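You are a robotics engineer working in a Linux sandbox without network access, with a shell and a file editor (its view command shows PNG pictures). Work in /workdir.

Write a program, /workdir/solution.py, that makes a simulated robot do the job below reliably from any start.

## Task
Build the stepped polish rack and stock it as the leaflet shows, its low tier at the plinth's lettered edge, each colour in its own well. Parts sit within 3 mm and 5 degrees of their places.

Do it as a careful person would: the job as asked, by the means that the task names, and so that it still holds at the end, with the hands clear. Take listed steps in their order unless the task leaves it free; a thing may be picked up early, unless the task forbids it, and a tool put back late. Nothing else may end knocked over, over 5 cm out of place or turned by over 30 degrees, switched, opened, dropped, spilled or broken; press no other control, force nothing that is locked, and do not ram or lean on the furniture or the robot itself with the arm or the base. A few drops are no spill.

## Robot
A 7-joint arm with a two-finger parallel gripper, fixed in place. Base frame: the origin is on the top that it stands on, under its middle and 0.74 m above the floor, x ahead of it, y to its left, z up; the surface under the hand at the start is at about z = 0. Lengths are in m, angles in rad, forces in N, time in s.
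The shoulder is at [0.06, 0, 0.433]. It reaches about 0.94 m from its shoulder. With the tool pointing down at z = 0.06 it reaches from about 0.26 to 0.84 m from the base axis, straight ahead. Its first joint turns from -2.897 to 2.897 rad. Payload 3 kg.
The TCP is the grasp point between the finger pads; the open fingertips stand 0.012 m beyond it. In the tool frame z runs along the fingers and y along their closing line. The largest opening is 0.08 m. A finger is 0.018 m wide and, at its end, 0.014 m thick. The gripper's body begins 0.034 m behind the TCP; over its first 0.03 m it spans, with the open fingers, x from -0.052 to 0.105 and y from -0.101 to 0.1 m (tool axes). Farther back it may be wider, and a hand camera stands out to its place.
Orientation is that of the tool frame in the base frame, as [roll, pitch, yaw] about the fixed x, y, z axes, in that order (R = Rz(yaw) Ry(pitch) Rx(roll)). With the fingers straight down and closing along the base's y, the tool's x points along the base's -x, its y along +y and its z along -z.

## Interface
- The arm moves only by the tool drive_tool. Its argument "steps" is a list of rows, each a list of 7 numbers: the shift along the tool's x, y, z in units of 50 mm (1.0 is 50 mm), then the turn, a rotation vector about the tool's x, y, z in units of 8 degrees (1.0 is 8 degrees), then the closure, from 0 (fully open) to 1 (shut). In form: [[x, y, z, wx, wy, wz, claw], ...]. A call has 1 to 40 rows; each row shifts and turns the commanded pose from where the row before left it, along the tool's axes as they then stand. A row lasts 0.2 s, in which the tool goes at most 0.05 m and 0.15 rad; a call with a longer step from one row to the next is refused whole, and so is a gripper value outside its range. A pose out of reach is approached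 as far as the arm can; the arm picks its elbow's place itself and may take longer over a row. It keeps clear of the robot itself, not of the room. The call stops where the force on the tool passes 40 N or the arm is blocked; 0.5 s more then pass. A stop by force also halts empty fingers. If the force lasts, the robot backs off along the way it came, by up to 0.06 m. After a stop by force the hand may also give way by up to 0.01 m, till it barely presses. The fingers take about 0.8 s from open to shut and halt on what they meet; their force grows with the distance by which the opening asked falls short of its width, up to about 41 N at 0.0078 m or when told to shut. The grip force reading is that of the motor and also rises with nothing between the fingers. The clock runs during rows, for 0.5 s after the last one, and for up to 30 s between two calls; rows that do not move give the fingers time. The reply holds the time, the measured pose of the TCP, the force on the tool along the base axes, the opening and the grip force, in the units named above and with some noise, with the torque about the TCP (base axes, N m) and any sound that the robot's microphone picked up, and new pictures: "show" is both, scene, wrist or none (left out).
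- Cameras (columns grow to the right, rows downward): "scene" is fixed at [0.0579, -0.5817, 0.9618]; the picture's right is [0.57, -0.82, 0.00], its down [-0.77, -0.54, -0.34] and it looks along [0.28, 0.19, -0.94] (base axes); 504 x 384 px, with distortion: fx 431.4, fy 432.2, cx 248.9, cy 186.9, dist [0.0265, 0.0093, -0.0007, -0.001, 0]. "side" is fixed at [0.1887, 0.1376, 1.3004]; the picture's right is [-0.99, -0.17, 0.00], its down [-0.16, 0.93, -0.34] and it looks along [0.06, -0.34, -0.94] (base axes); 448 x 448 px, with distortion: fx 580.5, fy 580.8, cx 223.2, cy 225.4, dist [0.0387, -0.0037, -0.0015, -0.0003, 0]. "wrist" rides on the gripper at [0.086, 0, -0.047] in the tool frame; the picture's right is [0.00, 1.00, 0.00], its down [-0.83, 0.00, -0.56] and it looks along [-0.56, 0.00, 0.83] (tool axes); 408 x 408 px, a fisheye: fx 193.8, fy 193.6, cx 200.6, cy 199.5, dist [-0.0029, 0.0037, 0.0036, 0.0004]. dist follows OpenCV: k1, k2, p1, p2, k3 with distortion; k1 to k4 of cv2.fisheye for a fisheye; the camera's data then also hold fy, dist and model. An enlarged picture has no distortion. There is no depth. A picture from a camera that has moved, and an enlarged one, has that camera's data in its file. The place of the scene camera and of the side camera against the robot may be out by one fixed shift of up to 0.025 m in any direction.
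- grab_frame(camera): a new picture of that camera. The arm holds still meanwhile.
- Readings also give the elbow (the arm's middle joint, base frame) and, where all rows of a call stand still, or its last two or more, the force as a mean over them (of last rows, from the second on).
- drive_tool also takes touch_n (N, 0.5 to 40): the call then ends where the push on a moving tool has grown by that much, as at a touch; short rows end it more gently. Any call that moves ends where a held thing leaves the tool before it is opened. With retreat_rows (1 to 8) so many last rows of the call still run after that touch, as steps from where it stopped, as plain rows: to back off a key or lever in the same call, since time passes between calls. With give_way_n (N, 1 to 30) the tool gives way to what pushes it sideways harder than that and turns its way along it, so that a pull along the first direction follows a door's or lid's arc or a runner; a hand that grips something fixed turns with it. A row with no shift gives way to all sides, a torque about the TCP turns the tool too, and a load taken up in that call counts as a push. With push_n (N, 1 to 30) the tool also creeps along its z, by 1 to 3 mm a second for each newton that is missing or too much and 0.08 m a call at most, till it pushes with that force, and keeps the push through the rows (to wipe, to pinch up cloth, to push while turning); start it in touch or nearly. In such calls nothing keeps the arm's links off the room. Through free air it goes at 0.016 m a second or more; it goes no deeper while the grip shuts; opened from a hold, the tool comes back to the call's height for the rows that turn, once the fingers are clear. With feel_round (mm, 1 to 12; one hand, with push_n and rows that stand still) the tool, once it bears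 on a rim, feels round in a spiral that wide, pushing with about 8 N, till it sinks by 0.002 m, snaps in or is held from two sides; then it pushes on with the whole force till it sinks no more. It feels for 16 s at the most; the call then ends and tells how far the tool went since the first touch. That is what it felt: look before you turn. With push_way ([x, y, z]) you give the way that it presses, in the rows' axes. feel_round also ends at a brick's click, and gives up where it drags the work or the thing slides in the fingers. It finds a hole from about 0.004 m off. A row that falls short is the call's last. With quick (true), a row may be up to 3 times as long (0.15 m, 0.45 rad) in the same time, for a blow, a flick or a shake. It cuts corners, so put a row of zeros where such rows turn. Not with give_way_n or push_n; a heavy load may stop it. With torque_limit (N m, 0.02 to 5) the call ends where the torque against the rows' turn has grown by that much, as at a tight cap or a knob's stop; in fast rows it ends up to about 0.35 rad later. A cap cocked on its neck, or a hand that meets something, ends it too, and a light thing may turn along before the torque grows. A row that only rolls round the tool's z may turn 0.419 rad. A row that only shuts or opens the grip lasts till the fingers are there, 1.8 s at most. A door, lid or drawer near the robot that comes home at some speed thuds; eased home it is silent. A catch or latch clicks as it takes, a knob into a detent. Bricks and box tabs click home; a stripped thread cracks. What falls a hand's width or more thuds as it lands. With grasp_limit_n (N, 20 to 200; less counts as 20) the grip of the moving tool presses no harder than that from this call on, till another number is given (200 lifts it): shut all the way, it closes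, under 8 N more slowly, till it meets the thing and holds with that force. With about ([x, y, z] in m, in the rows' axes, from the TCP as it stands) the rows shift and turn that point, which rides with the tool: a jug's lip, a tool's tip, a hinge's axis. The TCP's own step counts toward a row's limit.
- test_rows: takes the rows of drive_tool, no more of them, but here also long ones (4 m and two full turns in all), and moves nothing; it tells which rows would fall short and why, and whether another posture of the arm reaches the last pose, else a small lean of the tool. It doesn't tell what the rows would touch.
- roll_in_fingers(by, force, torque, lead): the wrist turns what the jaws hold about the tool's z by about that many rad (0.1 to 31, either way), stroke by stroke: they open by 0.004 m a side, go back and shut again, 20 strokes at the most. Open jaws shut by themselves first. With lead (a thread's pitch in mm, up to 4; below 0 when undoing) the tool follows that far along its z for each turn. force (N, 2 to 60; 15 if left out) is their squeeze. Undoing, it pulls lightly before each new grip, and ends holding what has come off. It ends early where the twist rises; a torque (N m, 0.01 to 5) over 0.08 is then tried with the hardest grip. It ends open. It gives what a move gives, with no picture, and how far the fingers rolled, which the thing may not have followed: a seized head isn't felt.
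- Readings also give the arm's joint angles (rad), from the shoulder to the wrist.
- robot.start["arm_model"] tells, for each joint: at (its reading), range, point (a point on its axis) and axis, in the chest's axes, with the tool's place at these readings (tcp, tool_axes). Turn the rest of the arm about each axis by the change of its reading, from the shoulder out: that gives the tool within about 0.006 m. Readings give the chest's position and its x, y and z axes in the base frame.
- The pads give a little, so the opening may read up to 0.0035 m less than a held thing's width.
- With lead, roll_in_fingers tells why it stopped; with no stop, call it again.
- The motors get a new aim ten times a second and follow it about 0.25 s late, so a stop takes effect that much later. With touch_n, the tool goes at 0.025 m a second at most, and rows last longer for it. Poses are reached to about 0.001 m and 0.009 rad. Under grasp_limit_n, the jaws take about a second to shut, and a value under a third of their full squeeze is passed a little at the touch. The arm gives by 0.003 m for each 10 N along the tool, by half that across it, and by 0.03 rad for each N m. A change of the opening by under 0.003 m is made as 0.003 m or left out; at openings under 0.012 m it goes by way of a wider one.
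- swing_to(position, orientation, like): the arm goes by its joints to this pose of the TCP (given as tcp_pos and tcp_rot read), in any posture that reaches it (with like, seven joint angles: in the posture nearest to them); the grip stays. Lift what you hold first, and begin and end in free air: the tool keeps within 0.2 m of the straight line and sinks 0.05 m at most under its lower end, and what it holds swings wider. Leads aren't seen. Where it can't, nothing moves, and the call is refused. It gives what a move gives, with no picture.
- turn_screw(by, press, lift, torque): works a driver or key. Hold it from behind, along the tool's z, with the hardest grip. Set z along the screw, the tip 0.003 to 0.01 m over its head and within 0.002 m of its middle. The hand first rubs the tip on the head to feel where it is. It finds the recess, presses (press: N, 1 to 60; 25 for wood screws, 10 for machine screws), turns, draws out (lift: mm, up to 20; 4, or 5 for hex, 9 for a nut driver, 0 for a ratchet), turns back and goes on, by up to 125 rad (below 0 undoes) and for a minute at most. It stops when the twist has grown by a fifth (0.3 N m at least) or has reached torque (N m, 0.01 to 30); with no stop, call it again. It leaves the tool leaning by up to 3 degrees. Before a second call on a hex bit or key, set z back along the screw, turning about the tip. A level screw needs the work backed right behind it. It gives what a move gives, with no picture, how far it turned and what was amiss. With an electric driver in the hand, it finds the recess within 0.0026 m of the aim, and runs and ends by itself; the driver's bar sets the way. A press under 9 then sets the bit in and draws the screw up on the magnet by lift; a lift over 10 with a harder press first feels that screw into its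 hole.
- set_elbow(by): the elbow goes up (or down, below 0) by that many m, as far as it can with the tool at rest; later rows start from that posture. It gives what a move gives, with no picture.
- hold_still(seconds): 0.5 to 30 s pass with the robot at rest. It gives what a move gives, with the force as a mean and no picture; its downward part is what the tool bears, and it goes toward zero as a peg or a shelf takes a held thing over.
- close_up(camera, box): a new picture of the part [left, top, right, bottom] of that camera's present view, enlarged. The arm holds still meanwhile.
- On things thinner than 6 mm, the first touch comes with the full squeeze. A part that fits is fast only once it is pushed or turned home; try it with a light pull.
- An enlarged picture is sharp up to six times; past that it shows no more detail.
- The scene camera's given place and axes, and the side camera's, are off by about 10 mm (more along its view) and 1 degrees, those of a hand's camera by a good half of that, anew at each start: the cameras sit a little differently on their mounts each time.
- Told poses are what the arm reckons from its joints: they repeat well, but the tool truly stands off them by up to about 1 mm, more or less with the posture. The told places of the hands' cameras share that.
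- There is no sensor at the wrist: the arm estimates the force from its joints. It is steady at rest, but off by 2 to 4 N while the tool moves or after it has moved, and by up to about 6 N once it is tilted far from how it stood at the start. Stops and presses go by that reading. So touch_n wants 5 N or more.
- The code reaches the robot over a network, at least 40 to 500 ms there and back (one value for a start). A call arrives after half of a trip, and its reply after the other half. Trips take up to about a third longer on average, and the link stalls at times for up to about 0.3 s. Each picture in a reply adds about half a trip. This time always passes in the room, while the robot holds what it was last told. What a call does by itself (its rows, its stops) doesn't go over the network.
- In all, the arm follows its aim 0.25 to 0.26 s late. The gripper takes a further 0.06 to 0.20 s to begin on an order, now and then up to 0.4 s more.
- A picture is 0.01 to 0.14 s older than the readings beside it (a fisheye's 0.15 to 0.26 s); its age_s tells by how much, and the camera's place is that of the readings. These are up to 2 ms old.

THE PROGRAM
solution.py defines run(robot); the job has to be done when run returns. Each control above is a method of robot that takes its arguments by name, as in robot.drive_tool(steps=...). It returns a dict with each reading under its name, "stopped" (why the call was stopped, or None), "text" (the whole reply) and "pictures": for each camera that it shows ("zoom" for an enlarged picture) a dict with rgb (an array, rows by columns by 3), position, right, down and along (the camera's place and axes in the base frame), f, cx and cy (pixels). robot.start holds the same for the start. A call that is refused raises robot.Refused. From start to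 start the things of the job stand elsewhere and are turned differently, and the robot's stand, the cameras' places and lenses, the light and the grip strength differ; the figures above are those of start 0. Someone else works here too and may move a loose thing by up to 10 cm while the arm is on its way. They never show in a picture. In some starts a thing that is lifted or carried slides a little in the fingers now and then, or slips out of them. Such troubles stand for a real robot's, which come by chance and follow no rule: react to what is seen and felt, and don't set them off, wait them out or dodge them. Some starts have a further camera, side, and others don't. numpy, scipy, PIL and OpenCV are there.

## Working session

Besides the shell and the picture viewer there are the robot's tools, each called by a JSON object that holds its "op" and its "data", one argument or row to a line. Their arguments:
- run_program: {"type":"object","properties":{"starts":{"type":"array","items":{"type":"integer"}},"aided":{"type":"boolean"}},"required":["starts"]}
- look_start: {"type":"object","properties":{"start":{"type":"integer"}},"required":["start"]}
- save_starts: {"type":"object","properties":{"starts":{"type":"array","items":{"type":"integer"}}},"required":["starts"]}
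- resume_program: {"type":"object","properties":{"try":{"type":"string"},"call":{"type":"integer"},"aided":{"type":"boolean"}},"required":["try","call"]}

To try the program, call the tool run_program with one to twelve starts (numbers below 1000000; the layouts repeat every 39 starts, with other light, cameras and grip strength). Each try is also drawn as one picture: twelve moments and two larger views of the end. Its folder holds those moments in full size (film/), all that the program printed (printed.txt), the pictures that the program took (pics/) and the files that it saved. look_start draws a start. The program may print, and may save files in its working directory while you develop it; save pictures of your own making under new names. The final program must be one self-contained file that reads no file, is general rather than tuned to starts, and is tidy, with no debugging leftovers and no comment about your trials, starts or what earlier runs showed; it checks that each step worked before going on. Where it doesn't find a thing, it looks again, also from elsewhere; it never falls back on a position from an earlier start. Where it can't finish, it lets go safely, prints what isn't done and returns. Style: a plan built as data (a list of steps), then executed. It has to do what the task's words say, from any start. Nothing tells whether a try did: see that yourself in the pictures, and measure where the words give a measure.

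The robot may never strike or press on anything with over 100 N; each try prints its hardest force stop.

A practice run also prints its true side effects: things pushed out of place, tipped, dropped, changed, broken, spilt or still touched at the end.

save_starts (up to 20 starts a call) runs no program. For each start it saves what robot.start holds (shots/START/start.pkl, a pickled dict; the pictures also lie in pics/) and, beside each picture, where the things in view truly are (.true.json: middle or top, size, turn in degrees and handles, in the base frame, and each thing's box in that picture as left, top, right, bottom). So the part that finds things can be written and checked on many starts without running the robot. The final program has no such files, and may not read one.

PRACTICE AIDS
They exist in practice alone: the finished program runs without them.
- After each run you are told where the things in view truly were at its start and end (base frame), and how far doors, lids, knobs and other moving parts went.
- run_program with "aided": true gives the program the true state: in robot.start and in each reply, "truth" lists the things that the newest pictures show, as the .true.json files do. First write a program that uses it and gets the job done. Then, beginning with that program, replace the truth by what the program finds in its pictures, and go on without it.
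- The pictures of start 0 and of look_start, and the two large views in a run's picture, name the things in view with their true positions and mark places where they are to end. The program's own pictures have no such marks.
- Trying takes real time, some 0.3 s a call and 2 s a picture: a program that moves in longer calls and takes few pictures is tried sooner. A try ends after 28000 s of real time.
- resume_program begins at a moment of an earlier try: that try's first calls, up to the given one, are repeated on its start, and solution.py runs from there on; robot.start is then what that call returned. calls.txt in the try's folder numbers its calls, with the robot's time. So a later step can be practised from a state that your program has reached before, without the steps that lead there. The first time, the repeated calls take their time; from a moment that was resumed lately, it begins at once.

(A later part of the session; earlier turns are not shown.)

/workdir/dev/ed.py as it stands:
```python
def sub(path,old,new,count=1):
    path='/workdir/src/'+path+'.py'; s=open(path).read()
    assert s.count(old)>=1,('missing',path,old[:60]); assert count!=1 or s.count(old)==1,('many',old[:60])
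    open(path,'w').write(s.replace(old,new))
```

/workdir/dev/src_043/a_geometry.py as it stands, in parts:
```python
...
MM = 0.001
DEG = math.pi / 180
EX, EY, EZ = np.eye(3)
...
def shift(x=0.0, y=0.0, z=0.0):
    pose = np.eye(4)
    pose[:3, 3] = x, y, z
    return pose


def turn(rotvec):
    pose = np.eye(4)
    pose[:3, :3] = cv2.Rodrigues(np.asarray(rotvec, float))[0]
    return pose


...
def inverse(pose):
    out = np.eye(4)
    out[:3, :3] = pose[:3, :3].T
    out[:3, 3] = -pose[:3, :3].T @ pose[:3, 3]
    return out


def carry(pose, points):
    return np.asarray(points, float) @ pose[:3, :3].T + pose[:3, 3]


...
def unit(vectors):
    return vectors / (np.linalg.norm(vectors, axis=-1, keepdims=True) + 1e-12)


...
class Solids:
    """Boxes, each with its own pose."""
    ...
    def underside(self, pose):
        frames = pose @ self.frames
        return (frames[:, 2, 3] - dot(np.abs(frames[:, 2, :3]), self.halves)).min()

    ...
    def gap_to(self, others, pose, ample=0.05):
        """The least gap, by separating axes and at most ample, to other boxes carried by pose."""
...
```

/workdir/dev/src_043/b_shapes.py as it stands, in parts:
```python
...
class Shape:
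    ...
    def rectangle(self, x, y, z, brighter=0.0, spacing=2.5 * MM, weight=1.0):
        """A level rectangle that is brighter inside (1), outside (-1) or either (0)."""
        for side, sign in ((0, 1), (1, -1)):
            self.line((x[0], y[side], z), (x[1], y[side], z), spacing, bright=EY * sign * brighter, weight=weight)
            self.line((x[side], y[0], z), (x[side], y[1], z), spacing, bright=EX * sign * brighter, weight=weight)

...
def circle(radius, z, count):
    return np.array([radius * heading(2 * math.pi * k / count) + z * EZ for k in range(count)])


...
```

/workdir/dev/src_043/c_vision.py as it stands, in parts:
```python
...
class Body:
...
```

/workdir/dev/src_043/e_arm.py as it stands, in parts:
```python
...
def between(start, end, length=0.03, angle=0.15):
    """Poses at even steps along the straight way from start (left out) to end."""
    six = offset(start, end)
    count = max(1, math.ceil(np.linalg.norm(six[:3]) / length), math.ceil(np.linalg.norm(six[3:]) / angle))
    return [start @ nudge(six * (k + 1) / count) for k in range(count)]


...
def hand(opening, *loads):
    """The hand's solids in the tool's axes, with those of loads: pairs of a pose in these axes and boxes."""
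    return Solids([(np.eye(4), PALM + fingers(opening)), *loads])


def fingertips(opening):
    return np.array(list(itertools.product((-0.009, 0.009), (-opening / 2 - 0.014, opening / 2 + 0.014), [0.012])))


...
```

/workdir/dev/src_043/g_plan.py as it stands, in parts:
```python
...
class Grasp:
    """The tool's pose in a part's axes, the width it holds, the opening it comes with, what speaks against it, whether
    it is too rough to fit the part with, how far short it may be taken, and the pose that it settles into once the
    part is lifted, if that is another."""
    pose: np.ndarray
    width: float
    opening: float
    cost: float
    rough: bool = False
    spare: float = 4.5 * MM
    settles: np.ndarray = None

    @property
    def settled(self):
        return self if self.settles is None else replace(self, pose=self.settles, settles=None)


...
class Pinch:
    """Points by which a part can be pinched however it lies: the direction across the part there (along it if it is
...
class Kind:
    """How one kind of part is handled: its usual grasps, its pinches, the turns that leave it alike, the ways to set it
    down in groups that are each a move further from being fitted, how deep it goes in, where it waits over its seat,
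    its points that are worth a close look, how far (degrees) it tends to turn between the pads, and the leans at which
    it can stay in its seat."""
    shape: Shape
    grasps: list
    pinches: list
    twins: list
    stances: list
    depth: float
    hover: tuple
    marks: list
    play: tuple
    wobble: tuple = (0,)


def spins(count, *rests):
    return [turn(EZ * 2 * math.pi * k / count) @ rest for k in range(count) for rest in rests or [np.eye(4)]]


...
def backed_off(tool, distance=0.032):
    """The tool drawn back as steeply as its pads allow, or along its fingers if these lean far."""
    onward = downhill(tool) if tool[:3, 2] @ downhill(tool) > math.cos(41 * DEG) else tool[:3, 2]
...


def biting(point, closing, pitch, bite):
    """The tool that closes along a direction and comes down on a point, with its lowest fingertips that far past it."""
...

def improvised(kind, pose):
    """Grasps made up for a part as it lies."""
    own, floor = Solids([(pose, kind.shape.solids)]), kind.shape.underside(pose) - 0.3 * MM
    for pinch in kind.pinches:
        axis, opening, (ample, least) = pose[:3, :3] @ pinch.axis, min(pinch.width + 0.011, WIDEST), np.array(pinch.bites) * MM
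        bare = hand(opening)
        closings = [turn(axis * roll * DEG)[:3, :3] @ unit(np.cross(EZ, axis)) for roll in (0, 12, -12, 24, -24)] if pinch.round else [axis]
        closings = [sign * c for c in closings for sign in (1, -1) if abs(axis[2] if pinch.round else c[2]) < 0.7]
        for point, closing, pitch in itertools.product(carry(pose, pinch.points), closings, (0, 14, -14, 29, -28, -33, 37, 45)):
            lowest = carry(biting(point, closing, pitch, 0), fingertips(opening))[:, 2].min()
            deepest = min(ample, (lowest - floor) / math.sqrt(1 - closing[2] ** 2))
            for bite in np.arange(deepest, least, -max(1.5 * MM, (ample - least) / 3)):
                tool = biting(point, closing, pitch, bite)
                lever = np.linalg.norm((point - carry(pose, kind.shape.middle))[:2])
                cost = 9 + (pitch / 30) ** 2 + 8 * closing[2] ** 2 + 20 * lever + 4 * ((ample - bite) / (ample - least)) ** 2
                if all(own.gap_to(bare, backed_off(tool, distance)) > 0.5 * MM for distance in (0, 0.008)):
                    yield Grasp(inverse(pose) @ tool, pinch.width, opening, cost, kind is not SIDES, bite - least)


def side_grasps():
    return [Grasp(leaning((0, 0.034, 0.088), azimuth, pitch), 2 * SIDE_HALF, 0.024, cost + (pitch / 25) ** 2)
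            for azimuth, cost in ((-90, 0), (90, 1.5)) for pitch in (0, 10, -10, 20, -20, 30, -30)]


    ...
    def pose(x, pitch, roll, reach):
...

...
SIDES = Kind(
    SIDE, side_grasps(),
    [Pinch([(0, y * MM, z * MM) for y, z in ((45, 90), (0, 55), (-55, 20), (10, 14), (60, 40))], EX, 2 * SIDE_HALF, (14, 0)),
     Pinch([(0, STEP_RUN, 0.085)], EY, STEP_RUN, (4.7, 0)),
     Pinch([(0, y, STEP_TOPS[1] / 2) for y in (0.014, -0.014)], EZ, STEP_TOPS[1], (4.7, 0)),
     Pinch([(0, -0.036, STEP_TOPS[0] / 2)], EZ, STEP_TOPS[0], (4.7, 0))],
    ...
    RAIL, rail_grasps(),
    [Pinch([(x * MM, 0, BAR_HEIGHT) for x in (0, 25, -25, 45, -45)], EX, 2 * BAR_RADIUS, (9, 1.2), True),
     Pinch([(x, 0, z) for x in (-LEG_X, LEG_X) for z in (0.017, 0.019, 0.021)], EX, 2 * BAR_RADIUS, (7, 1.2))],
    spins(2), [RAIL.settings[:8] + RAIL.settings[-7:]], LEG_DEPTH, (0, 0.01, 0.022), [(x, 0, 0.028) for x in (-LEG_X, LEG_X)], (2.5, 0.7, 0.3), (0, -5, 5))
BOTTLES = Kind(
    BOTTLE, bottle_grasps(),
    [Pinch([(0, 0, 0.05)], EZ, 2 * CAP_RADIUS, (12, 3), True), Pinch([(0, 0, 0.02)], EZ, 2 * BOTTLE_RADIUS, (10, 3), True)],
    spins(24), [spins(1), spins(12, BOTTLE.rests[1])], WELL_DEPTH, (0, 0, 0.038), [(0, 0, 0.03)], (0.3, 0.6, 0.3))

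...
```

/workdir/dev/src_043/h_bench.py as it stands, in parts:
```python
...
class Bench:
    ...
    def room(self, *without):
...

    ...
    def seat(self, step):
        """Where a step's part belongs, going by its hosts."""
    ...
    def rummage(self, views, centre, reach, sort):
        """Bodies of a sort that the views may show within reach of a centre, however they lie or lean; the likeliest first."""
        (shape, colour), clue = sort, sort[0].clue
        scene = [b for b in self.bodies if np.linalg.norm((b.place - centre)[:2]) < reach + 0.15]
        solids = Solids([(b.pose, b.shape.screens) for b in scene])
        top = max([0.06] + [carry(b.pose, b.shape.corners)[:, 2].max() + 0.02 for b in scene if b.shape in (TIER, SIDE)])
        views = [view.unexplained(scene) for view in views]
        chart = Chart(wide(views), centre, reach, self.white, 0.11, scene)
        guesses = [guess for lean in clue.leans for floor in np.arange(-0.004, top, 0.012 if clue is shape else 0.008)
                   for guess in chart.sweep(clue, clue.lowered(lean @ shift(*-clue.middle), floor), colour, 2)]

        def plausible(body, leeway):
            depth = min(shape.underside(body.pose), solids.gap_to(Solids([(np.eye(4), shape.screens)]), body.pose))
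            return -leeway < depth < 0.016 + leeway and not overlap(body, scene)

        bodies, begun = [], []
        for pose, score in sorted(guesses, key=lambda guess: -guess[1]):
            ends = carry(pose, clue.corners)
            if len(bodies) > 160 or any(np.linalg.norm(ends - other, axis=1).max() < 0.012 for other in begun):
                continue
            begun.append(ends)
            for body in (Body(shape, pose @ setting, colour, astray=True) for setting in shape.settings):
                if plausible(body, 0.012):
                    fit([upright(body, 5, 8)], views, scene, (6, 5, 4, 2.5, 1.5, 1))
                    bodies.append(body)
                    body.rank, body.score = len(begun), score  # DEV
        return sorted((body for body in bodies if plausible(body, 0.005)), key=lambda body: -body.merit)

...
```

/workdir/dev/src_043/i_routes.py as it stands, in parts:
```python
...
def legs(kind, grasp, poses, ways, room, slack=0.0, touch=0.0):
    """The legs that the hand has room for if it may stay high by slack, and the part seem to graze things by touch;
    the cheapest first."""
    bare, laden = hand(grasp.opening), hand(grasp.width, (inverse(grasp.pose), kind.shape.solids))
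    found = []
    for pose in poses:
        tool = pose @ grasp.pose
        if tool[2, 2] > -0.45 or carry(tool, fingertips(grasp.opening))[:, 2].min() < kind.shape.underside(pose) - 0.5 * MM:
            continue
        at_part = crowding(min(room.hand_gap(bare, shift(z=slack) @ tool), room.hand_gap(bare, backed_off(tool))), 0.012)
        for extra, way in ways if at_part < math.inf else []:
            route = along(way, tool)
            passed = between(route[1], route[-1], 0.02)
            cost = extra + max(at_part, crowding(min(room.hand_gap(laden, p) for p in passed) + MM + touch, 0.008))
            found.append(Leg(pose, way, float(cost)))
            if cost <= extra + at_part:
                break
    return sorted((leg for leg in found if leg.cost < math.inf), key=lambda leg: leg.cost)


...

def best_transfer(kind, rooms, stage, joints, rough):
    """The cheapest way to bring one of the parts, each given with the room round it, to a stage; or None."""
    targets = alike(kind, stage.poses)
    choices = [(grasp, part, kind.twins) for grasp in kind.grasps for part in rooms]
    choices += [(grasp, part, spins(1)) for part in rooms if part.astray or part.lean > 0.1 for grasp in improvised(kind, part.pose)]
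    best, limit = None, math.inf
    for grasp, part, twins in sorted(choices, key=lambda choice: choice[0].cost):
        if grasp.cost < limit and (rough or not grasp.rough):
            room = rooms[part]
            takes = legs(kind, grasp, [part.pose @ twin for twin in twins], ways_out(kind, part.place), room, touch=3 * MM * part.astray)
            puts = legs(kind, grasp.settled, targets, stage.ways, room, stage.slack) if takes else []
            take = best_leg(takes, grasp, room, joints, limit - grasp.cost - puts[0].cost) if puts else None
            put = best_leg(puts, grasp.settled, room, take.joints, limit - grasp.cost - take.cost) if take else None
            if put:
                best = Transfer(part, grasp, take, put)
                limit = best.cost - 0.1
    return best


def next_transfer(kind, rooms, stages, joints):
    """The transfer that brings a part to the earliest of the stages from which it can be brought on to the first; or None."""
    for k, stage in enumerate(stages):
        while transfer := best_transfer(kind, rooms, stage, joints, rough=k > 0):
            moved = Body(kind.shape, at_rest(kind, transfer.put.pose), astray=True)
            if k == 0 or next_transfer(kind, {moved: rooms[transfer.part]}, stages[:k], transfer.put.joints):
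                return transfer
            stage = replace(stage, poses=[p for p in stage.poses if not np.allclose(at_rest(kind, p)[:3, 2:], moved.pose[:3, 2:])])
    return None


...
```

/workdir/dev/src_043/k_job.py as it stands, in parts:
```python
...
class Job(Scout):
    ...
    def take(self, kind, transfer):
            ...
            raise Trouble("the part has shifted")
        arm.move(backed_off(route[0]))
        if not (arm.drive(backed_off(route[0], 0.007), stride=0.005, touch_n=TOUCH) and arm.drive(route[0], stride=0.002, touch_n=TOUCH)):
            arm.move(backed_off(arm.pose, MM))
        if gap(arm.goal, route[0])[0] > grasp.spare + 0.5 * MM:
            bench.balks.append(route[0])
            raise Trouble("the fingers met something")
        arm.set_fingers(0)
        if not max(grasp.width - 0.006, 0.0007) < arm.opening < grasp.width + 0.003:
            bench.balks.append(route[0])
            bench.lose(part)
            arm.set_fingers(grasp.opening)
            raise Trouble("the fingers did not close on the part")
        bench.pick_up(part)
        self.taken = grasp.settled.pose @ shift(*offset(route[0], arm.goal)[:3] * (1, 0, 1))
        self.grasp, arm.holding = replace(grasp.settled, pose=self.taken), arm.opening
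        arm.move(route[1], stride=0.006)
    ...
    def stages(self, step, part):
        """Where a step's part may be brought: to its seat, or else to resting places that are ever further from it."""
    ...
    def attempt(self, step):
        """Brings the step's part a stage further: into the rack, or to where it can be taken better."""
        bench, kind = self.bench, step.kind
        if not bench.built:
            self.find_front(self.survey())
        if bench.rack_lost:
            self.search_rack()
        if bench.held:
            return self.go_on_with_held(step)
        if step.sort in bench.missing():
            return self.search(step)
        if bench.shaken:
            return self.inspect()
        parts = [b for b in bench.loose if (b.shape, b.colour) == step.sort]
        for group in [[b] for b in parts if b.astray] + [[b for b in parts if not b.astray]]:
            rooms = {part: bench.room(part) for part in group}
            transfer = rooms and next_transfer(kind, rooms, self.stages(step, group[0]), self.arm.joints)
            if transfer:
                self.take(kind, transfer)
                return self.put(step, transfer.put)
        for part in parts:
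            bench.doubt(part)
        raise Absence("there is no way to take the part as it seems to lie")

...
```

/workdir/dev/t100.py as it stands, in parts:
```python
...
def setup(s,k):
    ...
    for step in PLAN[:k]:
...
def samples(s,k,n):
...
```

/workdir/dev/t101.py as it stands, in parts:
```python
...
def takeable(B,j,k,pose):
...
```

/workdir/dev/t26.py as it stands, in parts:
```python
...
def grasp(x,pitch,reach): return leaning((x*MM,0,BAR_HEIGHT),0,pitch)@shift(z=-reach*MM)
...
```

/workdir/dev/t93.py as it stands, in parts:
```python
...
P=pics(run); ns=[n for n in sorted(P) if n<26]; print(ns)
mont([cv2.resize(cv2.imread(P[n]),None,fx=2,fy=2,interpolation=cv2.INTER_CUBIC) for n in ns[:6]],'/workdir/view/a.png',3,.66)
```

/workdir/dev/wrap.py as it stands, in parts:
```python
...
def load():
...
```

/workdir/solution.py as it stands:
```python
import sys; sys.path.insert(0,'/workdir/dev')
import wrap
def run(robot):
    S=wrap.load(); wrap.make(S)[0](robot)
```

```bash
cd /workdir/dev; cat > /tmp/e1.py <<'E'
from ed import sub
sub('g_plan','''    it is too rough to fit the part with, how far short it may be taken, and the pose that it settles into once the
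    part is lifted, if that is another."""''','''    it is too rough to fit the part with, how far short it may be taken, the pose that it settles into as the pads turn
    the part into line, if that is another, and how much wider the fingers stay till then."""''')
sub('g_plan','''    settles: np.ndarray = None

''','''    settles: np.ndarray = None
    excess: float = 0.0

''')
sub('g_plan','''    its points that are worth a close look, how far (degrees) it tends to turn between the pads, and the leans at which
    it can stay in its seat."""''','''    its points that are worth a close look, how far (degrees) it tends to turn between the pads, the leans at which
    it can stay in its seat, and how far askew it may be pinched where the hand has no room to come square."""''')
sub('g_plan','''    wobble: tuple = (0,)
''','''    wobble: tuple = (0,)
    skews: tuple = (0,)
''')
old=open('/workdir/src/g_plan.py').read()
a=old.index('def improvised('); b=old.index('def side_grasps')
new='''def pinching(pinch, pose, point, opening, floor):
    """The tool's poses that pinch a part by one of its points, each with its cost and with how far short it may stay."""
    axis, (ample, least) = pose[:3, :3] @ pinch.axis, np.array(pinch.bites) * MM
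    closings = [turn(axis * roll * DEG)[:3, :3] @ unit(np.cross(EZ, axis)) for roll in (0, 12, -12, 24, -24)] if pinch.round else [axis]
    closings = [sign * c for c in closings for sign in (1, -1) if abs(axis[2] if pinch.round else c[2]) < 0.7]
    for closing, pitch in itertools.product(closings, (0, 14, -14, 29, -28, -33, 37, 45)):
        lowest = carry(biting(point, closing, pitch, 0), fingertips(opening))[:, 2].min()
        deepest = min(ample, (lowest - floor) / math.sqrt(1 - closing[2] ** 2))
        for bite in np.arange(deepest, least, -max(1.5 * MM, (ample - least) / 3)):
            cost = (pitch / 30) ** 2 + 8 * closing[2] ** 2 + 4 * ((ample - bite) / (ample - least)) ** 2
            yield biting(point, closing, pitch, bite), cost, bite - least


def improvised(kind, pose, skew):
    """Grasps made up for a part as it lies, with the pads that many degrees askew to it."""
    floor = kind.shape.underside(pose) - 0.3 * MM
    for pinch, swing in itertools.product(kind.pinches, {skew * DEG, -skew * DEG}):
        excess = pinch.width * (1 / math.cos(swing) - 1) + 0.016 * abs(math.tan(swing))
        opening = min(pinch.width + excess + 0.011, WIDEST)
        bare = hand(opening)
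        for point in carry(pose, pinch.points):
            swung = shift(*point) @ turn(EZ * swing) @ shift(*-point) @ pose
            own, lever = Solids([(p, kind.shape.solids) for p in (pose, swung)]), np.linalg.norm((point - carry(pose, kind.shape.middle))[:2])
            for tool, cost, spare in pinching(pinch, swung, point, opening, floor):
                if all(own.gap_to(bare, backed_off(tool, distance)) > 0.5 * MM for distance in (0, 0.008)):
                    yield Grasp(inverse(pose) @ tool, pinch.width, opening, 9 + cost + 20 * lever, kind is not SIDES, spare,
                                inverse(swung) @ tool if skew else None, excess)


'''
open('/workdir/src/g_plan.py','w').write(old[:a]+new+old[b:])
sub('g_plan','''for x in (0, 25, -25, 45, -45)], EX, 2 * BAR_RADIUS, (9, 1.2), True),
''','''for x in (0, 25, -25, 42, -42, 55, -55)], EX, 2 * BAR_RADIUS, (9, 1.2), True),
     Pinch([(x, 0, z) for x in (-LEG_X, LEG_X) for z in (0.02, 0.012, 0.006)], EZ, 2 * BAR_RADIUS, (7, 1.2), True),
''')
sub('g_plan','''[(x, 0, 0.028) for x in (-LEG_X, LEG_X)], (2.5, 0.7, 0.3), (0, -5, 5))''','''[(x, 0, 0.028) for x in (-LEG_X, LEG_X)],
    (2.5, 0.7, 0.3), (0, -5, 5), (0, 12, 24, 35, 45))''')
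sub('g_plan','''[(0, 0, 0.03)], (0.3, 0.6, 0.3))''','''[(0, 0, 0.03)], (0.3, 0.6, 0.3), skews=(0, 15, 30, 45))''')
sub('i_routes','''    bare, laden = hand(grasp.opening), hand(grasp.width, (inverse(grasp.pose), kind.shape.solids))
''','''    bare, laden = hand(grasp.opening), hand(grasp.width, (inverse(grasp.settled.pose), kind.shape.solids))
    swinging = Solids([(inverse(pose), kind.shape.screens) for pose in between(grasp.pose, grasp.settles)]) if grasp.excess else None
''')
sub('i_routes','''            continue
        at_part =''','''            continue
        if swinging and room.things.gap_to(swinging, tool) < -touch:
            continue
        at_part =''')
sub('i_routes','def best_transfer(kind, rooms, stage, joints, rough):','def best_transfer(kind, rooms, stage, joints, rough, skew):')
sub('i_routes','''    choices = [(grasp, part, kind.twins) for grasp in kind.grasps for part in rooms]
    choices += [(grasp, part, spins(1)) for part in rooms if part.astray or part.lean > 0.1 for grasp in improvised(kind, part.pose)]
''','''    fallen = [part for part in rooms if (part.astray or part.lean > 0.1) and (rough or kind is SIDES)]
    choices = [(grasp, part, kind.twins) for grasp in kind.grasps for part in rooms if not skew]
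    choices += [(grasp, part, spins(1)) for part in fallen for grasp in improvised(kind, part.pose, skew)]
''')
sub('i_routes','def next_transfer(kind, rooms, stages, joints):','def next_transfer(kind, rooms, stages, joints, skew=0):')
sub('i_routes','best_transfer(kind, rooms, stage, joints, rough=k > 0)','best_transfer(kind, rooms, stage, joints, k > 0, skew)')
sub('k_job','''        for group in [[b] for b in parts if b.astray] + [[b for b in parts if not b.astray]]:
''','''        groups = [[b] for b in parts if b.astray] + [[b for b in parts if not b.astray]]
        for skew, group in itertools.product(kind.skews, groups):
''')
sub('k_job','self.stages(step, group[0]), self.arm.joints)','self.stages(step, group[0]), self.arm.joints, skew)')
sub('k_job','< arm.opening < grasp.width + 0.003:','< arm.opening < grasp.width + grasp.excess + 0.003:')
E
python3 /tmp/e1.py 2>&1 || (cp /tmp/e1.py e1.py; python3 e1.py; rm e1.py); grep -n "class Solids" -A45 ../src/a_geometry.py; grep -h -B1 -A3 "STEP rail of the low" ../runs/043_start210/log.txt | head; grep -h "w=[0-4]\.[0-9] " ../runs/04*/log.txt | grep -o "w=[0-9.]*" | sort | uniq -c
```

```text
Traceback (most recent call last):
  File "/tmp/e1.py", line 1, in <module>
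    from ed import sub
ModuleNotFoundError: No module named 'ed'
87:class Solids:
88-    """Boxes, each with its own pose."""
89-
90-    def __init__(self, groups):
91-        frames = [pose @ shift(*b.mean(0)) for pose, boxes in groups for b in boxes]
92-        self.frames = np.array(frames).reshape(-1, 4, 4)
93-        self.halves = np.array([(b[1] - b[0]) / 2 for _, boxes in groups for b in boxes]).reshape(-1, 3)
94-
95-    def underside(self, pose):
96-        frames = pose @ self.frames
97-        return (frames[:, 2, 3] - dot(np.abs(frames[:, 2, :3]), self.halves)).min()
98-
99-    def gap_to_balls(self, balls):
100-        """For each row of balls, the least gap to any box."""
101-        local = np.einsum("mij,nkmi->nkmj", self.frames[:, :3, :3], balls[:, :, None, :3] - self.frames[:, :3, 3])
102-        beyond = np.abs(local) - self.halves
103-        gaps = np.linalg.norm(np.maximum(beyond, 0), axis=3) + np.minimum(beyond.max(3), 0)
104-        return (gaps - balls[:, :, None, 3]).min((1, 2), initial=1.0)
105-
106-    def gap_to(self, others, pose, ample=0.05):
107-        """The least gap, by separating axes and at most ample, to other boxes carried by pose."""
108-        theirs = pose @ others.frames
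109-        apart = theirs[None, :, :3, 3] - self.frames[:, None, :3, 3]
110-        beyond = np.abs(np.einsum("mij,mni->mnj", self.frames[:, :3, :3], apart)) - self.halves[:, None]
111-        mine, other = np.nonzero(beyond.max(2) - np.linalg.norm(others.halves, axis=1) < ample)
112-        a, b = self.frames[mine, :3, :3].transpose(0, 2, 1), theirs[other, :3, :3].transpose(0, 2, 1)
113-        axes = unit(np.concatenate([a, b, np.cross(a[:, :, None], b[:, None]).reshape(-1, 9, 3)], 1))
114-        extent = (np.abs(axes @ a.transpose(0, 2, 1)) @ self.halves[mine, :, None]
115-                  + np.abs(axes @ b.transpose(0, 2, 1)) @ others.halves[other, :, None])[..., 0]
116-        gaps = np.where(dot(axes, axes) > 0.5, np.abs(dot(axes, apart[mine, other, None])) - extent, -1.0)
117-        return gaps.max(1).min(initial=ample)
   seated? top tier [-0.14 -0.11  0.37 -1.27 -0.67  1.46] 0.84 373
STEP rail of the low tier #178 t=330
  take #178 t=330 rail  [ 379.41 -529.63   26.57] w 5 tool z [ 0.   -0.09 -1.  ] at [15.    0.65 41.97] cost 0.3 1.5 [-1.02  0.77 -0.01  1.81 -0.11  0.61 -2.5 ]
   fit refitted #184: rail [ 1.1 -0.4 -0.1 -0.1  0.   7.1] 0.86 
   fit refitted #184: rail [ 1.  -6.3 -0.2 -0.1  0.   7.1] 0.86 
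      8 w=0.0
```

```bash
cd /workdir/dev; diff -r src_043 ../src | grep -c '^>'; cat wrap.py | sed -n 1,200p | cut -c1-220; cat res.py
```

```text
50
"""dev only: logging around the built program"""
import sys,time,traceback,pickle,os; sys.path.insert(0,'/workdir/dev')
import builtins,numpy as np,cv2,re
def pack(b): return (b.shape.name,b.colour,b.pose.copy())
def make(S,after=None,drops=None):
    log=open('log.txt','w')
    def say(*a): print(*a,file=log,flush=True)
    np.set_printoptions(precision=2,suppress=True,linewidth=220)
    def both(*a): say('PRINT',*a); print(*a)
    S.print=both; S.say=say
    CALLS=[]; TILT={}
    class R:
        def __init__(s,r): s._r=r; s.start=r.start; s.Refused=r.Refused; s.n=0; s.truth=None; s.clock=0; s.last=r.start
        def __getattr__(s,name):
            def call(**kw):
                s.n+=1
                try: r=getattr(s._r,name)(**kw)
                except s.Refused as e: s.n-=1; say('   #%d %s REFUSED %s from %s to %s'%(s.n,name,str(e)[:200],list(s.last['joint angles']),np.round(kw.get('like',[]),3).tolist())); raise
                if 'tcp_pos' in r: CALLS.append((s.n,name,{k:r[k] for k in ('clock','tcp_pos','tcp_rot','force','joint angles','gripper_width','stopped')}))
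                if 'truth' in r:
                    s.truth=r['truth']; T=s.truth['things'] if isinstance(s.truth,dict) else s.truth
                    for t in T or []:
                        z=round(t['centre'][2]*1000)
                        for h in (63,98,133):
                            if t['name']=='guard rail' and abs(z-h)<=1 and t['tilt']<10 and TILT.get(h)!=t['tilt']: TILT[h]=t['tilt']; say('   #%d TILT of rail at %d: %s'%(s.n,h,t['tilt']))
                s.clock=r.get('clock',s.clock)
                if 'tcp_pos' in r: s.last=r
                if name=='swing_to' and np.abs(np.array(r['joint angles'])-kw['like'])[[1,3,4,5,6]].max()>.12: say('   #%d swing ended off by'%s.n,np.array(r['joint angles'])-kw['like'])
                for p in r.get('pictures',{}).values(): p['n']=s.n
                snd=re.findall(r'(?im)^.*(?:sound|heard|click|thud).*$',r.get('text',''))
                if r.get('stopped') or snd: say('   #%d %s t=%.0f F=%s w=%s %s %s'%(s.n,name,s.clock,r.get('force'),r.get('gripper_width'),(r.get('stopped') or '')[:80]+' at %s'%r.get('tcp_pos'),snd))
                return r
            return call
    init=S.View.__init__
    def vinit(self,picture,*a,**k): init(self,picture,*a,**k); self.n=picture.get('n',0)
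    S.View.__init__=vinit
    fit=S.fit; FITS=[]
    def lfit(freedoms,views,scene=(),reaches=(4,2.5,1.5,1,0.7),mount=None):
        who=sys._getframe(1).f_code.co_name
        before=[pack(b) for f in freedoms for b in f.bodies]
        fit(freedoms,views,scene,reaches,mount)
        if who in('settle','add_landmarks') or (who=='fitted' and reaches[-1]>1): return
        say('   fit %s #%d:'%(who,views[-1].n),' | '.join('%s %s %s'%(f.bodies[0].shape.name,np.round(f.moved*1000,1),' '.join('%.2f'%b.support for b in f.bodies)) for f in freedoms[:1 if mount else 9]),('mount %s'%(S.of
        FITS.append(dict(who=who,views=[(v.n,v.pose,v.tool,v.screens,v.mount.pose) for v in views],before=before,after=[pack(b) for f in freedoms for b in f.bodies],scene=[pack(b) for b in scene]))
    S.fit=lfit
    def around(cls,name,f,post=None):
        if not hasattr(cls,name): return
        g=getattr(cls,name)
        def h(self,*a,**k):
            f and f(self,*a,**k); r=g(self,*a,**k); post and post(self,r,*a,**k); return r
        setattr(cls,name,h)
    def ontake(job,kind,tr):
        g=tr.grasp.pose; say('  take #%d t=%.0f'%(job.arm.robot.n,job.arm.robot.clock),tr.part.shape.name,tr.part.colour,tr.part.place*1000,'w %.0f'%(tr.grasp.width*1000),'tool z',g[:3,2],'at',g[:3,3]*1000,'cost %.1f %.1
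    def onattempt(job,step):
        b=job.bench; say('STEP',step.name,'#%d t=%.0f'%(job.arm.robot.n,job.arm.robot.clock))
        pickle.dump(dict(cloth=[(x.shape.solids,x.pose) for x in b.cloth],loose=[pack(x)+(x.astray,) for x in b.loose],built={k:pack(x) for k,x in b.built.items()},white=b.white,ground=b.ground,mount=job.arm.mount.pose,v
    def aftergrip(job,r,*a,**k):
        first=getattr(job,'_g0',None)
        say('   grip slid',S.offset(first,job.grasp.pose)*1000,'w %.1f'%(job.arm.opening*1000),'sup %.2f'%job.bench.held.support)
    def ontook(job,r,kind,tr): job._g0=tr.grasp.pose.copy(); say('   took w %.1f F %s'%(job.arm.opening*1000,job.arm.robot.last.get('gripper_force')))
    around(S.Job,'take',ontake,ontook); around(S.Job,'attempt',onattempt); around(S.Job,'measure_grip',None,aftergrip)
    around(S.Job,'lower',None,lambda job,r,*a,**k:say('   lowered: short %.1f'%(r*1000),job.arm.robot.last.get('force')))
    note=S.Arm._note; SHORT=[]
    def lnote(arm,reply,goal):
        try: return note(arm,reply,goal)
        finally:
            if goal is not None and not arm.stopped:
                g=S.gap(arm.pose,goal); SHORT.append(g)
                if g[0]>.001 or g[1]>.01: say('   #%d off goal by %.1f mm %.3f rad'%(arm.robot.n,g[0]*1000,g[1]),S.offset(goal,arm.pose)[:3]*1000,arm.joints)
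    S.Arm._note=lnote
    def truth_of(job,step):
        name={'side':'stepped side','tier':'rack tier','rail':'guard rail','bottle':'gel polish'}[step.kind.shape.name]
        T=job.arm.robot.truth; T=T['things'] if isinstance(T,dict) else T
        known=[b for b in job.bench.bodies if b.shape is step.kind.shape]
        for t in T or []:
            if t['name']==name:
                d=min([np.linalg.norm(b.place-t['centre']) for b in known]+[1])
                if d>.004 or t['tilt']>3: say('   TRUTH',name,np.array(t['centre'])*1000,'yaw',t['yaw'],'tilt',t['tilt'],t['foot_top_z'],'nearest known %.0f mm'%(d*1000))
    search=S.Job.search
    def lsearch(job,step):
        try: search(job,step)
        finally: truth_of(job,step)
    S.Job.search=lsearch
    around(S.Job,'straighten',lambda job,r:say('   STRAIGHTEN'))
    if drops:
        rng=np.random.default_rng(int(time.time()*1000)%2**31+os.getpid()); insert=S.Job.insert; seen=set()
        def dropping(job,step,leg):
            if step.name not in seen and rng.random()<drops.get(step.name,drops[step.kind.shape.name]):
                seen.add(step.name); arm=job.arm; u=rng.uniform(-.15,1.25); end=S.along(leg.way,leg.pose@job.grasp.pose)[-1]
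                if u>1: job.travel(end,leg.joints)
                elif u>0:
                    here,stops,there=S.passage(job.bench.room(),job.solids(),arm.goal,arm.joints,end,leg.joints)
                    arm.move(*here); arm.swing(arm.joints+u*(stops[0]-arm.joints))
                say('INJECT drop of',step.name,'u %.2f'%u,arm.pose[:3,3]*1000,'#%d'%arm.robot.n)
                v=rng.normal(0,.25,2) if 0<u<1 else np.zeros(2); o=1-(job.grasp.width+.008)/.08
                arm.robot.drive_tool(steps=[[v[0],v[1],0,0,0,0,o]]*2+[[-v[0],-v[1],0,0,0,0,o]]*2)
                arm._note(arm.robot.drive_tool(steps=[[0]*6+[1]]),None)
            seen.add(step.name)
            return insert(job,step,leg)
        S.Job.insert=dropping
    def run(robot):
        t=time.time(); r=R(robot)
        try: (after or S.run)(r)
        except BaseException: say(traceback.format_exc()); print('EXC',traceback.format_exc()[-200:])
        pickle.dump(FITS,open('fits.pkl','wb'))
        import resource; say('goal errors (50, 90, 99 %)',np.percentile(np.array(SHORT or [(0,0)])*1000,[50,90,99],axis=0).T.tolist()); pickle.dump(CALLS,open('calls.pkl','wb')); say('real %.0f s, cpu %.0f, rss %.0f MB, 
    return run,say
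def load():
    import build,types
    S=types.ModuleType('_sol'); sys.modules['_sol']=S
    src=build.source(); open('program.py','w').write(src); exec(compile(src,'program.py','exec'),S.__dict__); return S
def restore(S,robot,path):
    """a Job in the state saved at the beginning of an attempt"""
    d=pickle.load(open(path,'rb')); SH={s.name:s for s in (S.PLINTH,S.SIDE,S.TIER,S.RAIL,S.BOTTLE,S.LEAFLET,S.SIDE.holder,S.RAIL.holder)}; SH['holder']=S.SIDE.holder; SH['unseen']=S.UNSEEN.shape
    B=lambda t:S.Body(SH[t[0]],t[2],t[1],astray=len(t)>3 and t[3])
    job=S.Job(robot); b=job.bench
    b.loose=[B(t) for t in d['loose']]; b.built={k:B(t) for k,t in d['built'].items()}; b.vacated=[B(t) for t in d['vacated']]; b.fixtures=[B(t) for t in d['fixtures']]
    b.white,b.ground=d['white'],d['ground']; b.last_seen={(SH[k[0]],k[1]):v for k,v in d['last_seen'].items()}
    b.cloth=[S.Body(S.Shape('cloth',so),p) for so,p in d.get('cloth',[])]
    job.arm.mount.pose,job.arm.goal,job.arm.claw=d['mount'],d['goal'],d['claw']
    return job
"""writes a solution.py that goes on from the nearest of some saved states: res.py RUN:N ... [steps=k] [drop=p]"""
import sys
opt=dict(a.split('=') for a in sys.argv[1:] if '=' in a); k=int(opt.get('steps',99)); p=float(opt.get('drop',0))
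paths=['/workdir/runs/%s/state_%04d.pkl'%(a.split(':')[0],int(a.split(':')[1])) for a in sys.argv[1:] if ':' in a]
open('/workdir/solution.py','w').write(f'''import sys,pickle; sys.path.insert(0,'/workdir/dev')
import wrap, numpy as np
def run(robot):
    S=wrap.load()
    path=min({paths},key=lambda p:np.linalg.norm(pickle.load(open(p,'rb'))['goal'][:3,3]-robot.start['tcp_pos']))
    def go(r):
        job=wrap.restore(S,r,path)
        if {k}==99:
            J=S.Job; S.Job=lambda robot:job; S.run(r); S.Job=J; return
        for step in [s for s in S.PLAN if s.name not in job.bench.built][:{k}]: job.perform(step)
    wrap.make(S,go,{dict(side=p,tier=p,rail=p,bottle=p) if p else None})[0](robot)
''')
```

```bash
cd /workdir/dev; cat > t102.py <<'E'
from t100 import *
import _sol
def plan2(B,j,k,pose):
    step=PLAN[k]; part=Body(step.kind.shape,pose,step.colour,astray=True); B.loose.append(part)
    try:
        for skew in step.kind.skews:
            t=next_transfer(step.kind,{part:B.room(part)},j.stages(step,part),j.arm.joints,skew)
            if t: return skew
    finally: B.loose.remove(part)
if __name__=='__main__':
    if sys.argv[1]=='rail': F=[(s,7,p) for s,p in pickle.load(open('/tmp/fails_a.pkl','rb'))+pickle.load(open('/tmp/fails_b.pkl','rb'))][::2]
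    else: F=pickle.load(open('/tmp/fails_%s.pkl'%sys.argv[1],'rb'))
    for s,k,p in F:
        B,j,_=setup(s,k) if k!=7 else __import__('t98').setup(s); t0=time.time(); r=plan2(B,j,k,p); print('%d:%s(%.0fs)'%(s,r,time.time()-t0),end=' ',flush=True)
E
export OMP_NUM_THREADS=1; (timeout 280 python3 t102.py rail > o1.txt 2>&1 &  timeout 280 python3 t102.py bot > o2.txt 2>&1; wait); cat o1.txt; echo; cat o2.txt
```

```text
Traceback (most recent call last):
  File "/workdir/dev/t102.py", line 14, in <module>
    B,j,_=setup(s,k) if k!=7 else __import__('t98').setup(s); t0=time.time(); r=plan2(B,j,k,p); print('%d:%s(%.0fs)'%(s,r,time.time()-t0),end=' ',flush=True)
                                                                                ~~~~~^^^^^^^^^
  File "/workdir/dev/t102.py", line 7, in plan2
    t=next_transfer(step.kind,{part:B.room(part)},j.stages(step,part),j.arm.joints,skew)
  File "/tmp/_sol_4520.py", line 1764, in next_transfer
    while transfer := best_transfer(kind, rooms, stage, joints, k > 0, skew):
                      ~~~~~~~~~~~~~^^^^^^^^^^^^^^^^^^^^^^^^^^^^^^^^^^^^^^^^^
  File "/tmp/_sol_4520.py", line 1752, in best_transfer
    puts = legs(kind, grasp.settled, targets, stage.ways, room, stage.slack) if takes else []
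           ~~~~^^^^^^^^^^^^^^^^^^^^^^^^^^^^^^^^^^^^^^^^^^^^^^^^^^^^^^^^^^^^^
  File "/tmp/_sol_4520.py", line 1694, in legs
    swinging = Solids([(inverse(pose), kind.shape.screens) for pose in between(grasp.pose, grasp.settles)]) if grasp.excess else None
                                                                       ~~~~~~~^^^^^^^^^^^^^^^^^^^^^^^^^^^
  File "/tmp/_sol_4520.py", line 929, in between
    six = offset(start, end)
  File "/tmp/_sol_4520.py", line 53, in offset
    step = inverse(pose) @ other
           ~~~~~~~~~~~~~~^~~~~~~
ValueError: matmul: Input operand 1 does not have enough dimensions (has 0, gufunc core with signature (n?,k),(k,m?)->(n?,m?) requires 1)

2:None(6s) Traceback (most recent call last):
  File "/workdir/dev/t102.py", line 14, in <module>
    B,j,_=setup(s,k) if k!=7 else __import__('t98').setup(s); t0=time.time(); r=plan2(B,j,k,p); print('%d:%s(%.0fs)'%(s,r,time.time()-t0),end=' ',flush=True)
                                                                                ~~~~~^^^^^^^^^
  File "/workdir/dev/t102.py", line 7, in plan2
    t=next_transfer(step.kind,{part:B.room(part)},j.stages(step,part),j.arm.joints,skew)
  File "/tmp/_sol_4521.py", line 1764, in next_transfer
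    while transfer := best_transfer(kind, rooms, stage, joints, k > 0, skew):
                      ~~~~~~~~~~~~~^^^^^^^^^^^^^^^^^^^^^^^^^^^^^^^^^^^^^^^^^
  File "/tmp/_sol_4521.py", line 1752, in best_transfer
    puts = legs(kind, grasp.settled, targets, stage.ways, room, stage.slack) if takes else []
           ~~~~^^^^^^^^^^^^^^^^^^^^^^^^^^^^^^^^^^^^^^^^^^^^^^^^^^^^^^^^^^^^^
  File "/tmp/_sol_4521.py", line 1694, in legs
    swinging = Solids([(inverse(pose), kind.shape.screens) for pose in between(grasp.pose, grasp.settles)]) if grasp.excess else None
                                                                       ~~~~~~~^^^^^^^^^^^^^^^^^^^^^^^^^^^
  File "/tmp/_sol_4521.py", line 929, in between
    six = offset(start, end)
  File "/tmp/_sol_4521.py", line 53, in offset
    step = inverse(pose) @ other
           ~~~~~~~~~~~~~~^~~~~~~
ValueError: matmul: Input operand 1 does not have enough dimensions (has 0, gufunc core with signature (n?,k),(k,m?)->(n?,m?) requires 1)
```

```bash
cd /workdir/dev; python3 - <<'E'
from ed import sub
sub('g_plan','replace(self, pose=self.settles, settles=None)','replace(self, pose=self.settles, settles=None, excess=0.0)')
E
grep -h "took w" ../runs/04*/log.txt | awk '$3<6{print $3}' | sort | uniq -c | tr '\n' ' '
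export OMP_NUM_THREADS=1; (timeout 280 python3 t102.py rail > o1.txt 2>&1 &  timeout 280 python3 t102.py bot > o2.txt 2>&1; wait); cat o1.txt; echo; cat o2.txt
```

```text
      4 3.6       3 3.8       2 3.9       8 4.2      10 4.3       2 4.4       1 4.5       3 4.6 0:24(5s) 0:12(3s) 2:None(11s) 2:12(4s) 4:None(6s) 6:12(6s) 6:0(4s) 6:None(8s) 8:None(8s) 8:None(8s) 10:12(4s) 12:None(7s) 12:12(4s) 12:None(8s) 14:None(7s) 9:35(7s) 9:12(7s) 17:35(11s) 19:24(6s) 19:24(5s) 21:12(6s) 23:0(4s) 23:12(4s) 23:12(4s) 25:12(6s) 25:None(8s) 27:None(6s) 27:12(3s) 33:0(2s) 33:None(9s) 33:24(5s) 
2:None(6s) 4:15(24s) 8:None(7s) 8:None(8s) 8:None(7s) 8:None(8s) 8:None(7s) 12:None(7s) 9:30(18s) 17:30(14s) 17:None(6s) 19:15(15s) 19:15(84s) 19:None(6s) 
```

```bash
cd /workdir/dev; cat > t103.py <<'E'
from t100 import *
import t98
def top(B,part,txt):
    im=np.full((330,330,3),255,np.uint8); c=part.place
    P=lambda p:np.c_[165-(p[:,1]-c[1])*700,165-(p[:,0]-c[0])*700].astype(np.int32)
    items=[(np.eye(4),STAND,(90,90,90))]+[(b.pose,b.shape.solids,{'plinth':(150,200,230),'side':(30,90,160),'tier':(200,200,200),'bottle':(0,160,0),'leaflet':(255,200,200)}.get(b.shape.name,(0,0,0))) for b in B.bodies+B.fixtures]+[(part.pose,part.shape.solids,(0,0,255))]
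    for pose,boxes,col in items:
        for bx in boxes:
            pts=carry(pose,np.array(list(itertools.product(*bx.T)))); cv2.fillConvexPoly(im,cv2.convexHull(P(pts)),col)
    if 'plinth' in B.built: cv2.circle(im,tuple(map(int,P(carry(B.built['plinth'].pose,[(0,.08,0)]))[0])),4,(255,0,0),-1)
    cv2.putText(im,txt,(3,14),0,.5,(0,0,0)); cv2.rectangle(im,(0,0),(329,329),(0,0,0)); return im
def sheet(ims,cols=5):
    ims=ims+[np.zeros_like(ims[0])]*(-len(ims)%cols); cv2.imwrite('/workdir/view/a.png',np.vstack([np.hstack(ims[i:i+cols]) for i in range(0,len(ims),cols)]))
if __name__=='__main__':
    R=[(s,7,p) for s,p in pickle.load(open('/tmp/fails_a.pkl','rb'))+pickle.load(open('/tmp/fails_b.pkl','rb'))][::2]
    r=open('o1.txt').read().split(); F=[f for f,x in zip(R,r) if 'None' in x]
    r=open('o2.txt').read().split(); F+=[f for f,x in zip(pickle.load(open('/tmp/fails_bot.pkl','rb')),r) if 'None' in x]
    pickle.dump(F,open('/tmp/fails_hard.pkl','wb'))
    ims=[]
    for i,(s,k,p) in enumerate(F):
        B,j,_=setup(s,k) if k!=7 else t98.setup(s); ims.append(top(B,Body(PLAN[k].kind.shape,p),'%d: L%d z%.0f'%(i,s,PLAN[k].kind.shape.underside(p)*1000)))
    sheet(ims)
E
rm -f ../view/a.png; OMP_NUM_THREADS=1 python3 t103.py
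```

```text
(no output)
```

View /workdir/view/a.png

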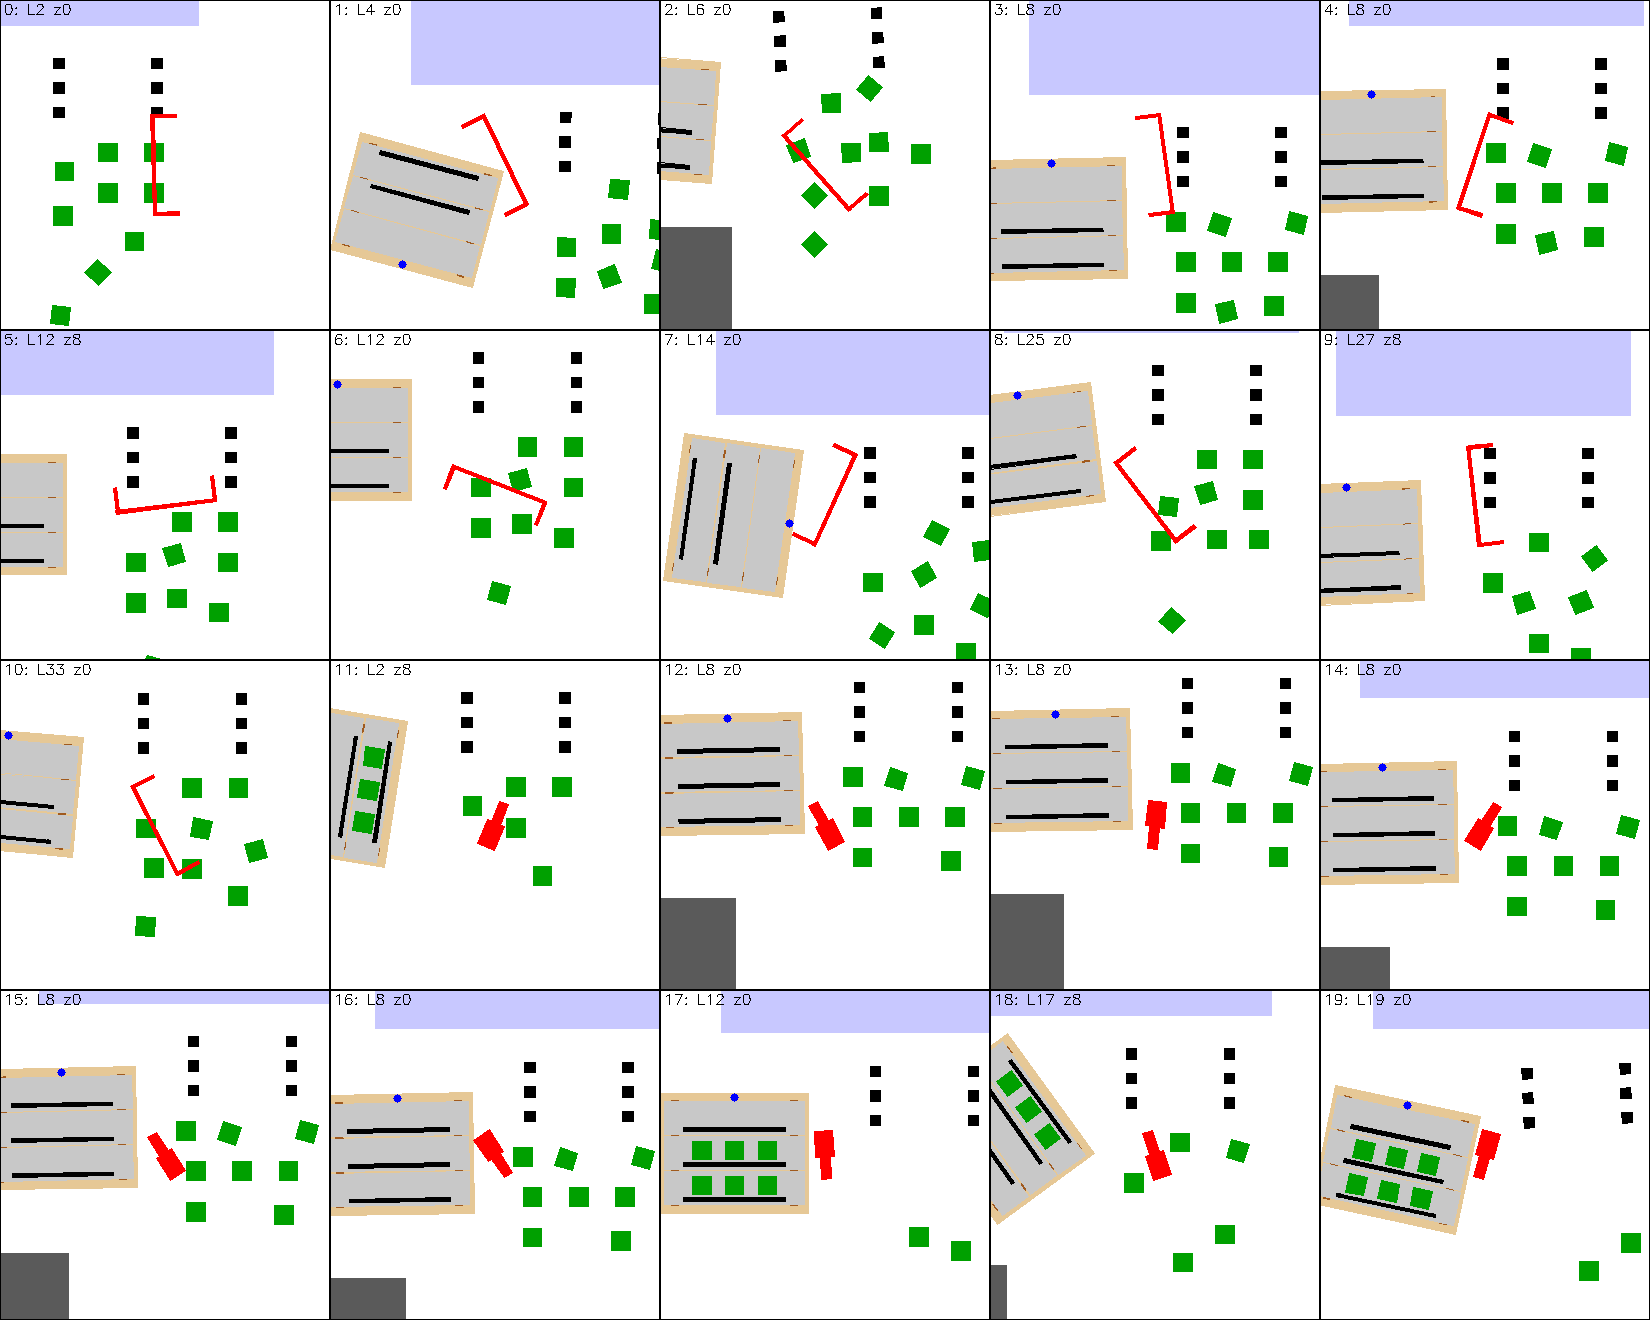

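```bash
cd /workdir/dev; python3 - <<'E'
from ed import sub
sub('g_plan','''Pinch([(0, 0, 0.02)], EZ, 2 * BOTTLE_RADIUS, (10, 3), True)],''','''Pinch([(0, 0, 0.02)], EZ, 2 * BOTTLE_RADIUS, (10, 3), True),
     Pinch([(0, 0, CAP_TOP / 2)], EZ, CAP_TOP, (9, 2))],''')
sub('k_job','replace(grasp.settled, pose=self.taken), arm.opening','replace(grasp.settled, pose=self.taken), min(arm.opening, grasp.width)')
E
cat > t104.py <<'E'
from t102 import *
F=pickle.load(open('/tmp/fails_hard.pkl','rb'))
for i in (12,13,16,17,19):
    s,k,p=F[i]; B,j,_=setup(s,k); t0=time.time(); print(i,plan2(B,j,k,p),'%.0fs'%(time.time()-t0),flush=True)
E
cat > t105.py <<'E'
from t102 import *
import t103,t101
ims=[]
for s,k in ((17,2),(2,2),(21,4),(25,3)):
    B,j,P=samples(s,k,5)
    for p in P:
        part=Body(TIER,p,astray=True); B.loose.append(part); st=j.stages(PLAN[k],part); B.loose.remove(part)
        t0=time.time(); r=plan2(B,j,k,p); g=t101.takeable(B,j,k,p)
        txt='L%d k%d up%.0f %s %s %s'%(s,k,p[2,2],'ok' if r is not None else 'NO','take' if g else 'notake',[len(x.poses) for x in st]); print(txt,'%.0fs'%(time.time()-t0),flush=True); ims.append(t103.top(B,part,txt)); t103.sheet(ims)
E
rm -f ../view/a.png; export OMP_NUM_THREADS=1; (timeout 200 python3 t104.py > /tmp/o1.txt 2>&1 &  timeout 200 python3 t105.py > /tmp/o2.txt 2>&1; wait); cat /tmp/o1.txt /tmp/o2.txt
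```

```text
12 30 30s
13 None 10s
16 None 9s
17 0 119s
19 None 7s
Traceback (most recent call last):
  File "/workdir/dev/t105.py", line 8, in <module>
    t0=time.time(); r=plan2(B,j,k,p); g=t101.takeable(B,j,k,p)
                                        ~~~~~~~~~~~~~^^^^^^^^^
  File "/workdir/dev/t101.py", line 5, in takeable
    for g,tw in [(g,kind.twins) for g in kind.grasps]+[(g,spins(1)) for g in sorted(_sol.improvised(kind,pose),key=lambda g:g.cost)]:
                                                                                    ~~~~~~~~~~~~~~~^^^^^^^^^^^
TypeError: improvised() missing 1 required positional argument: 'skew'
```

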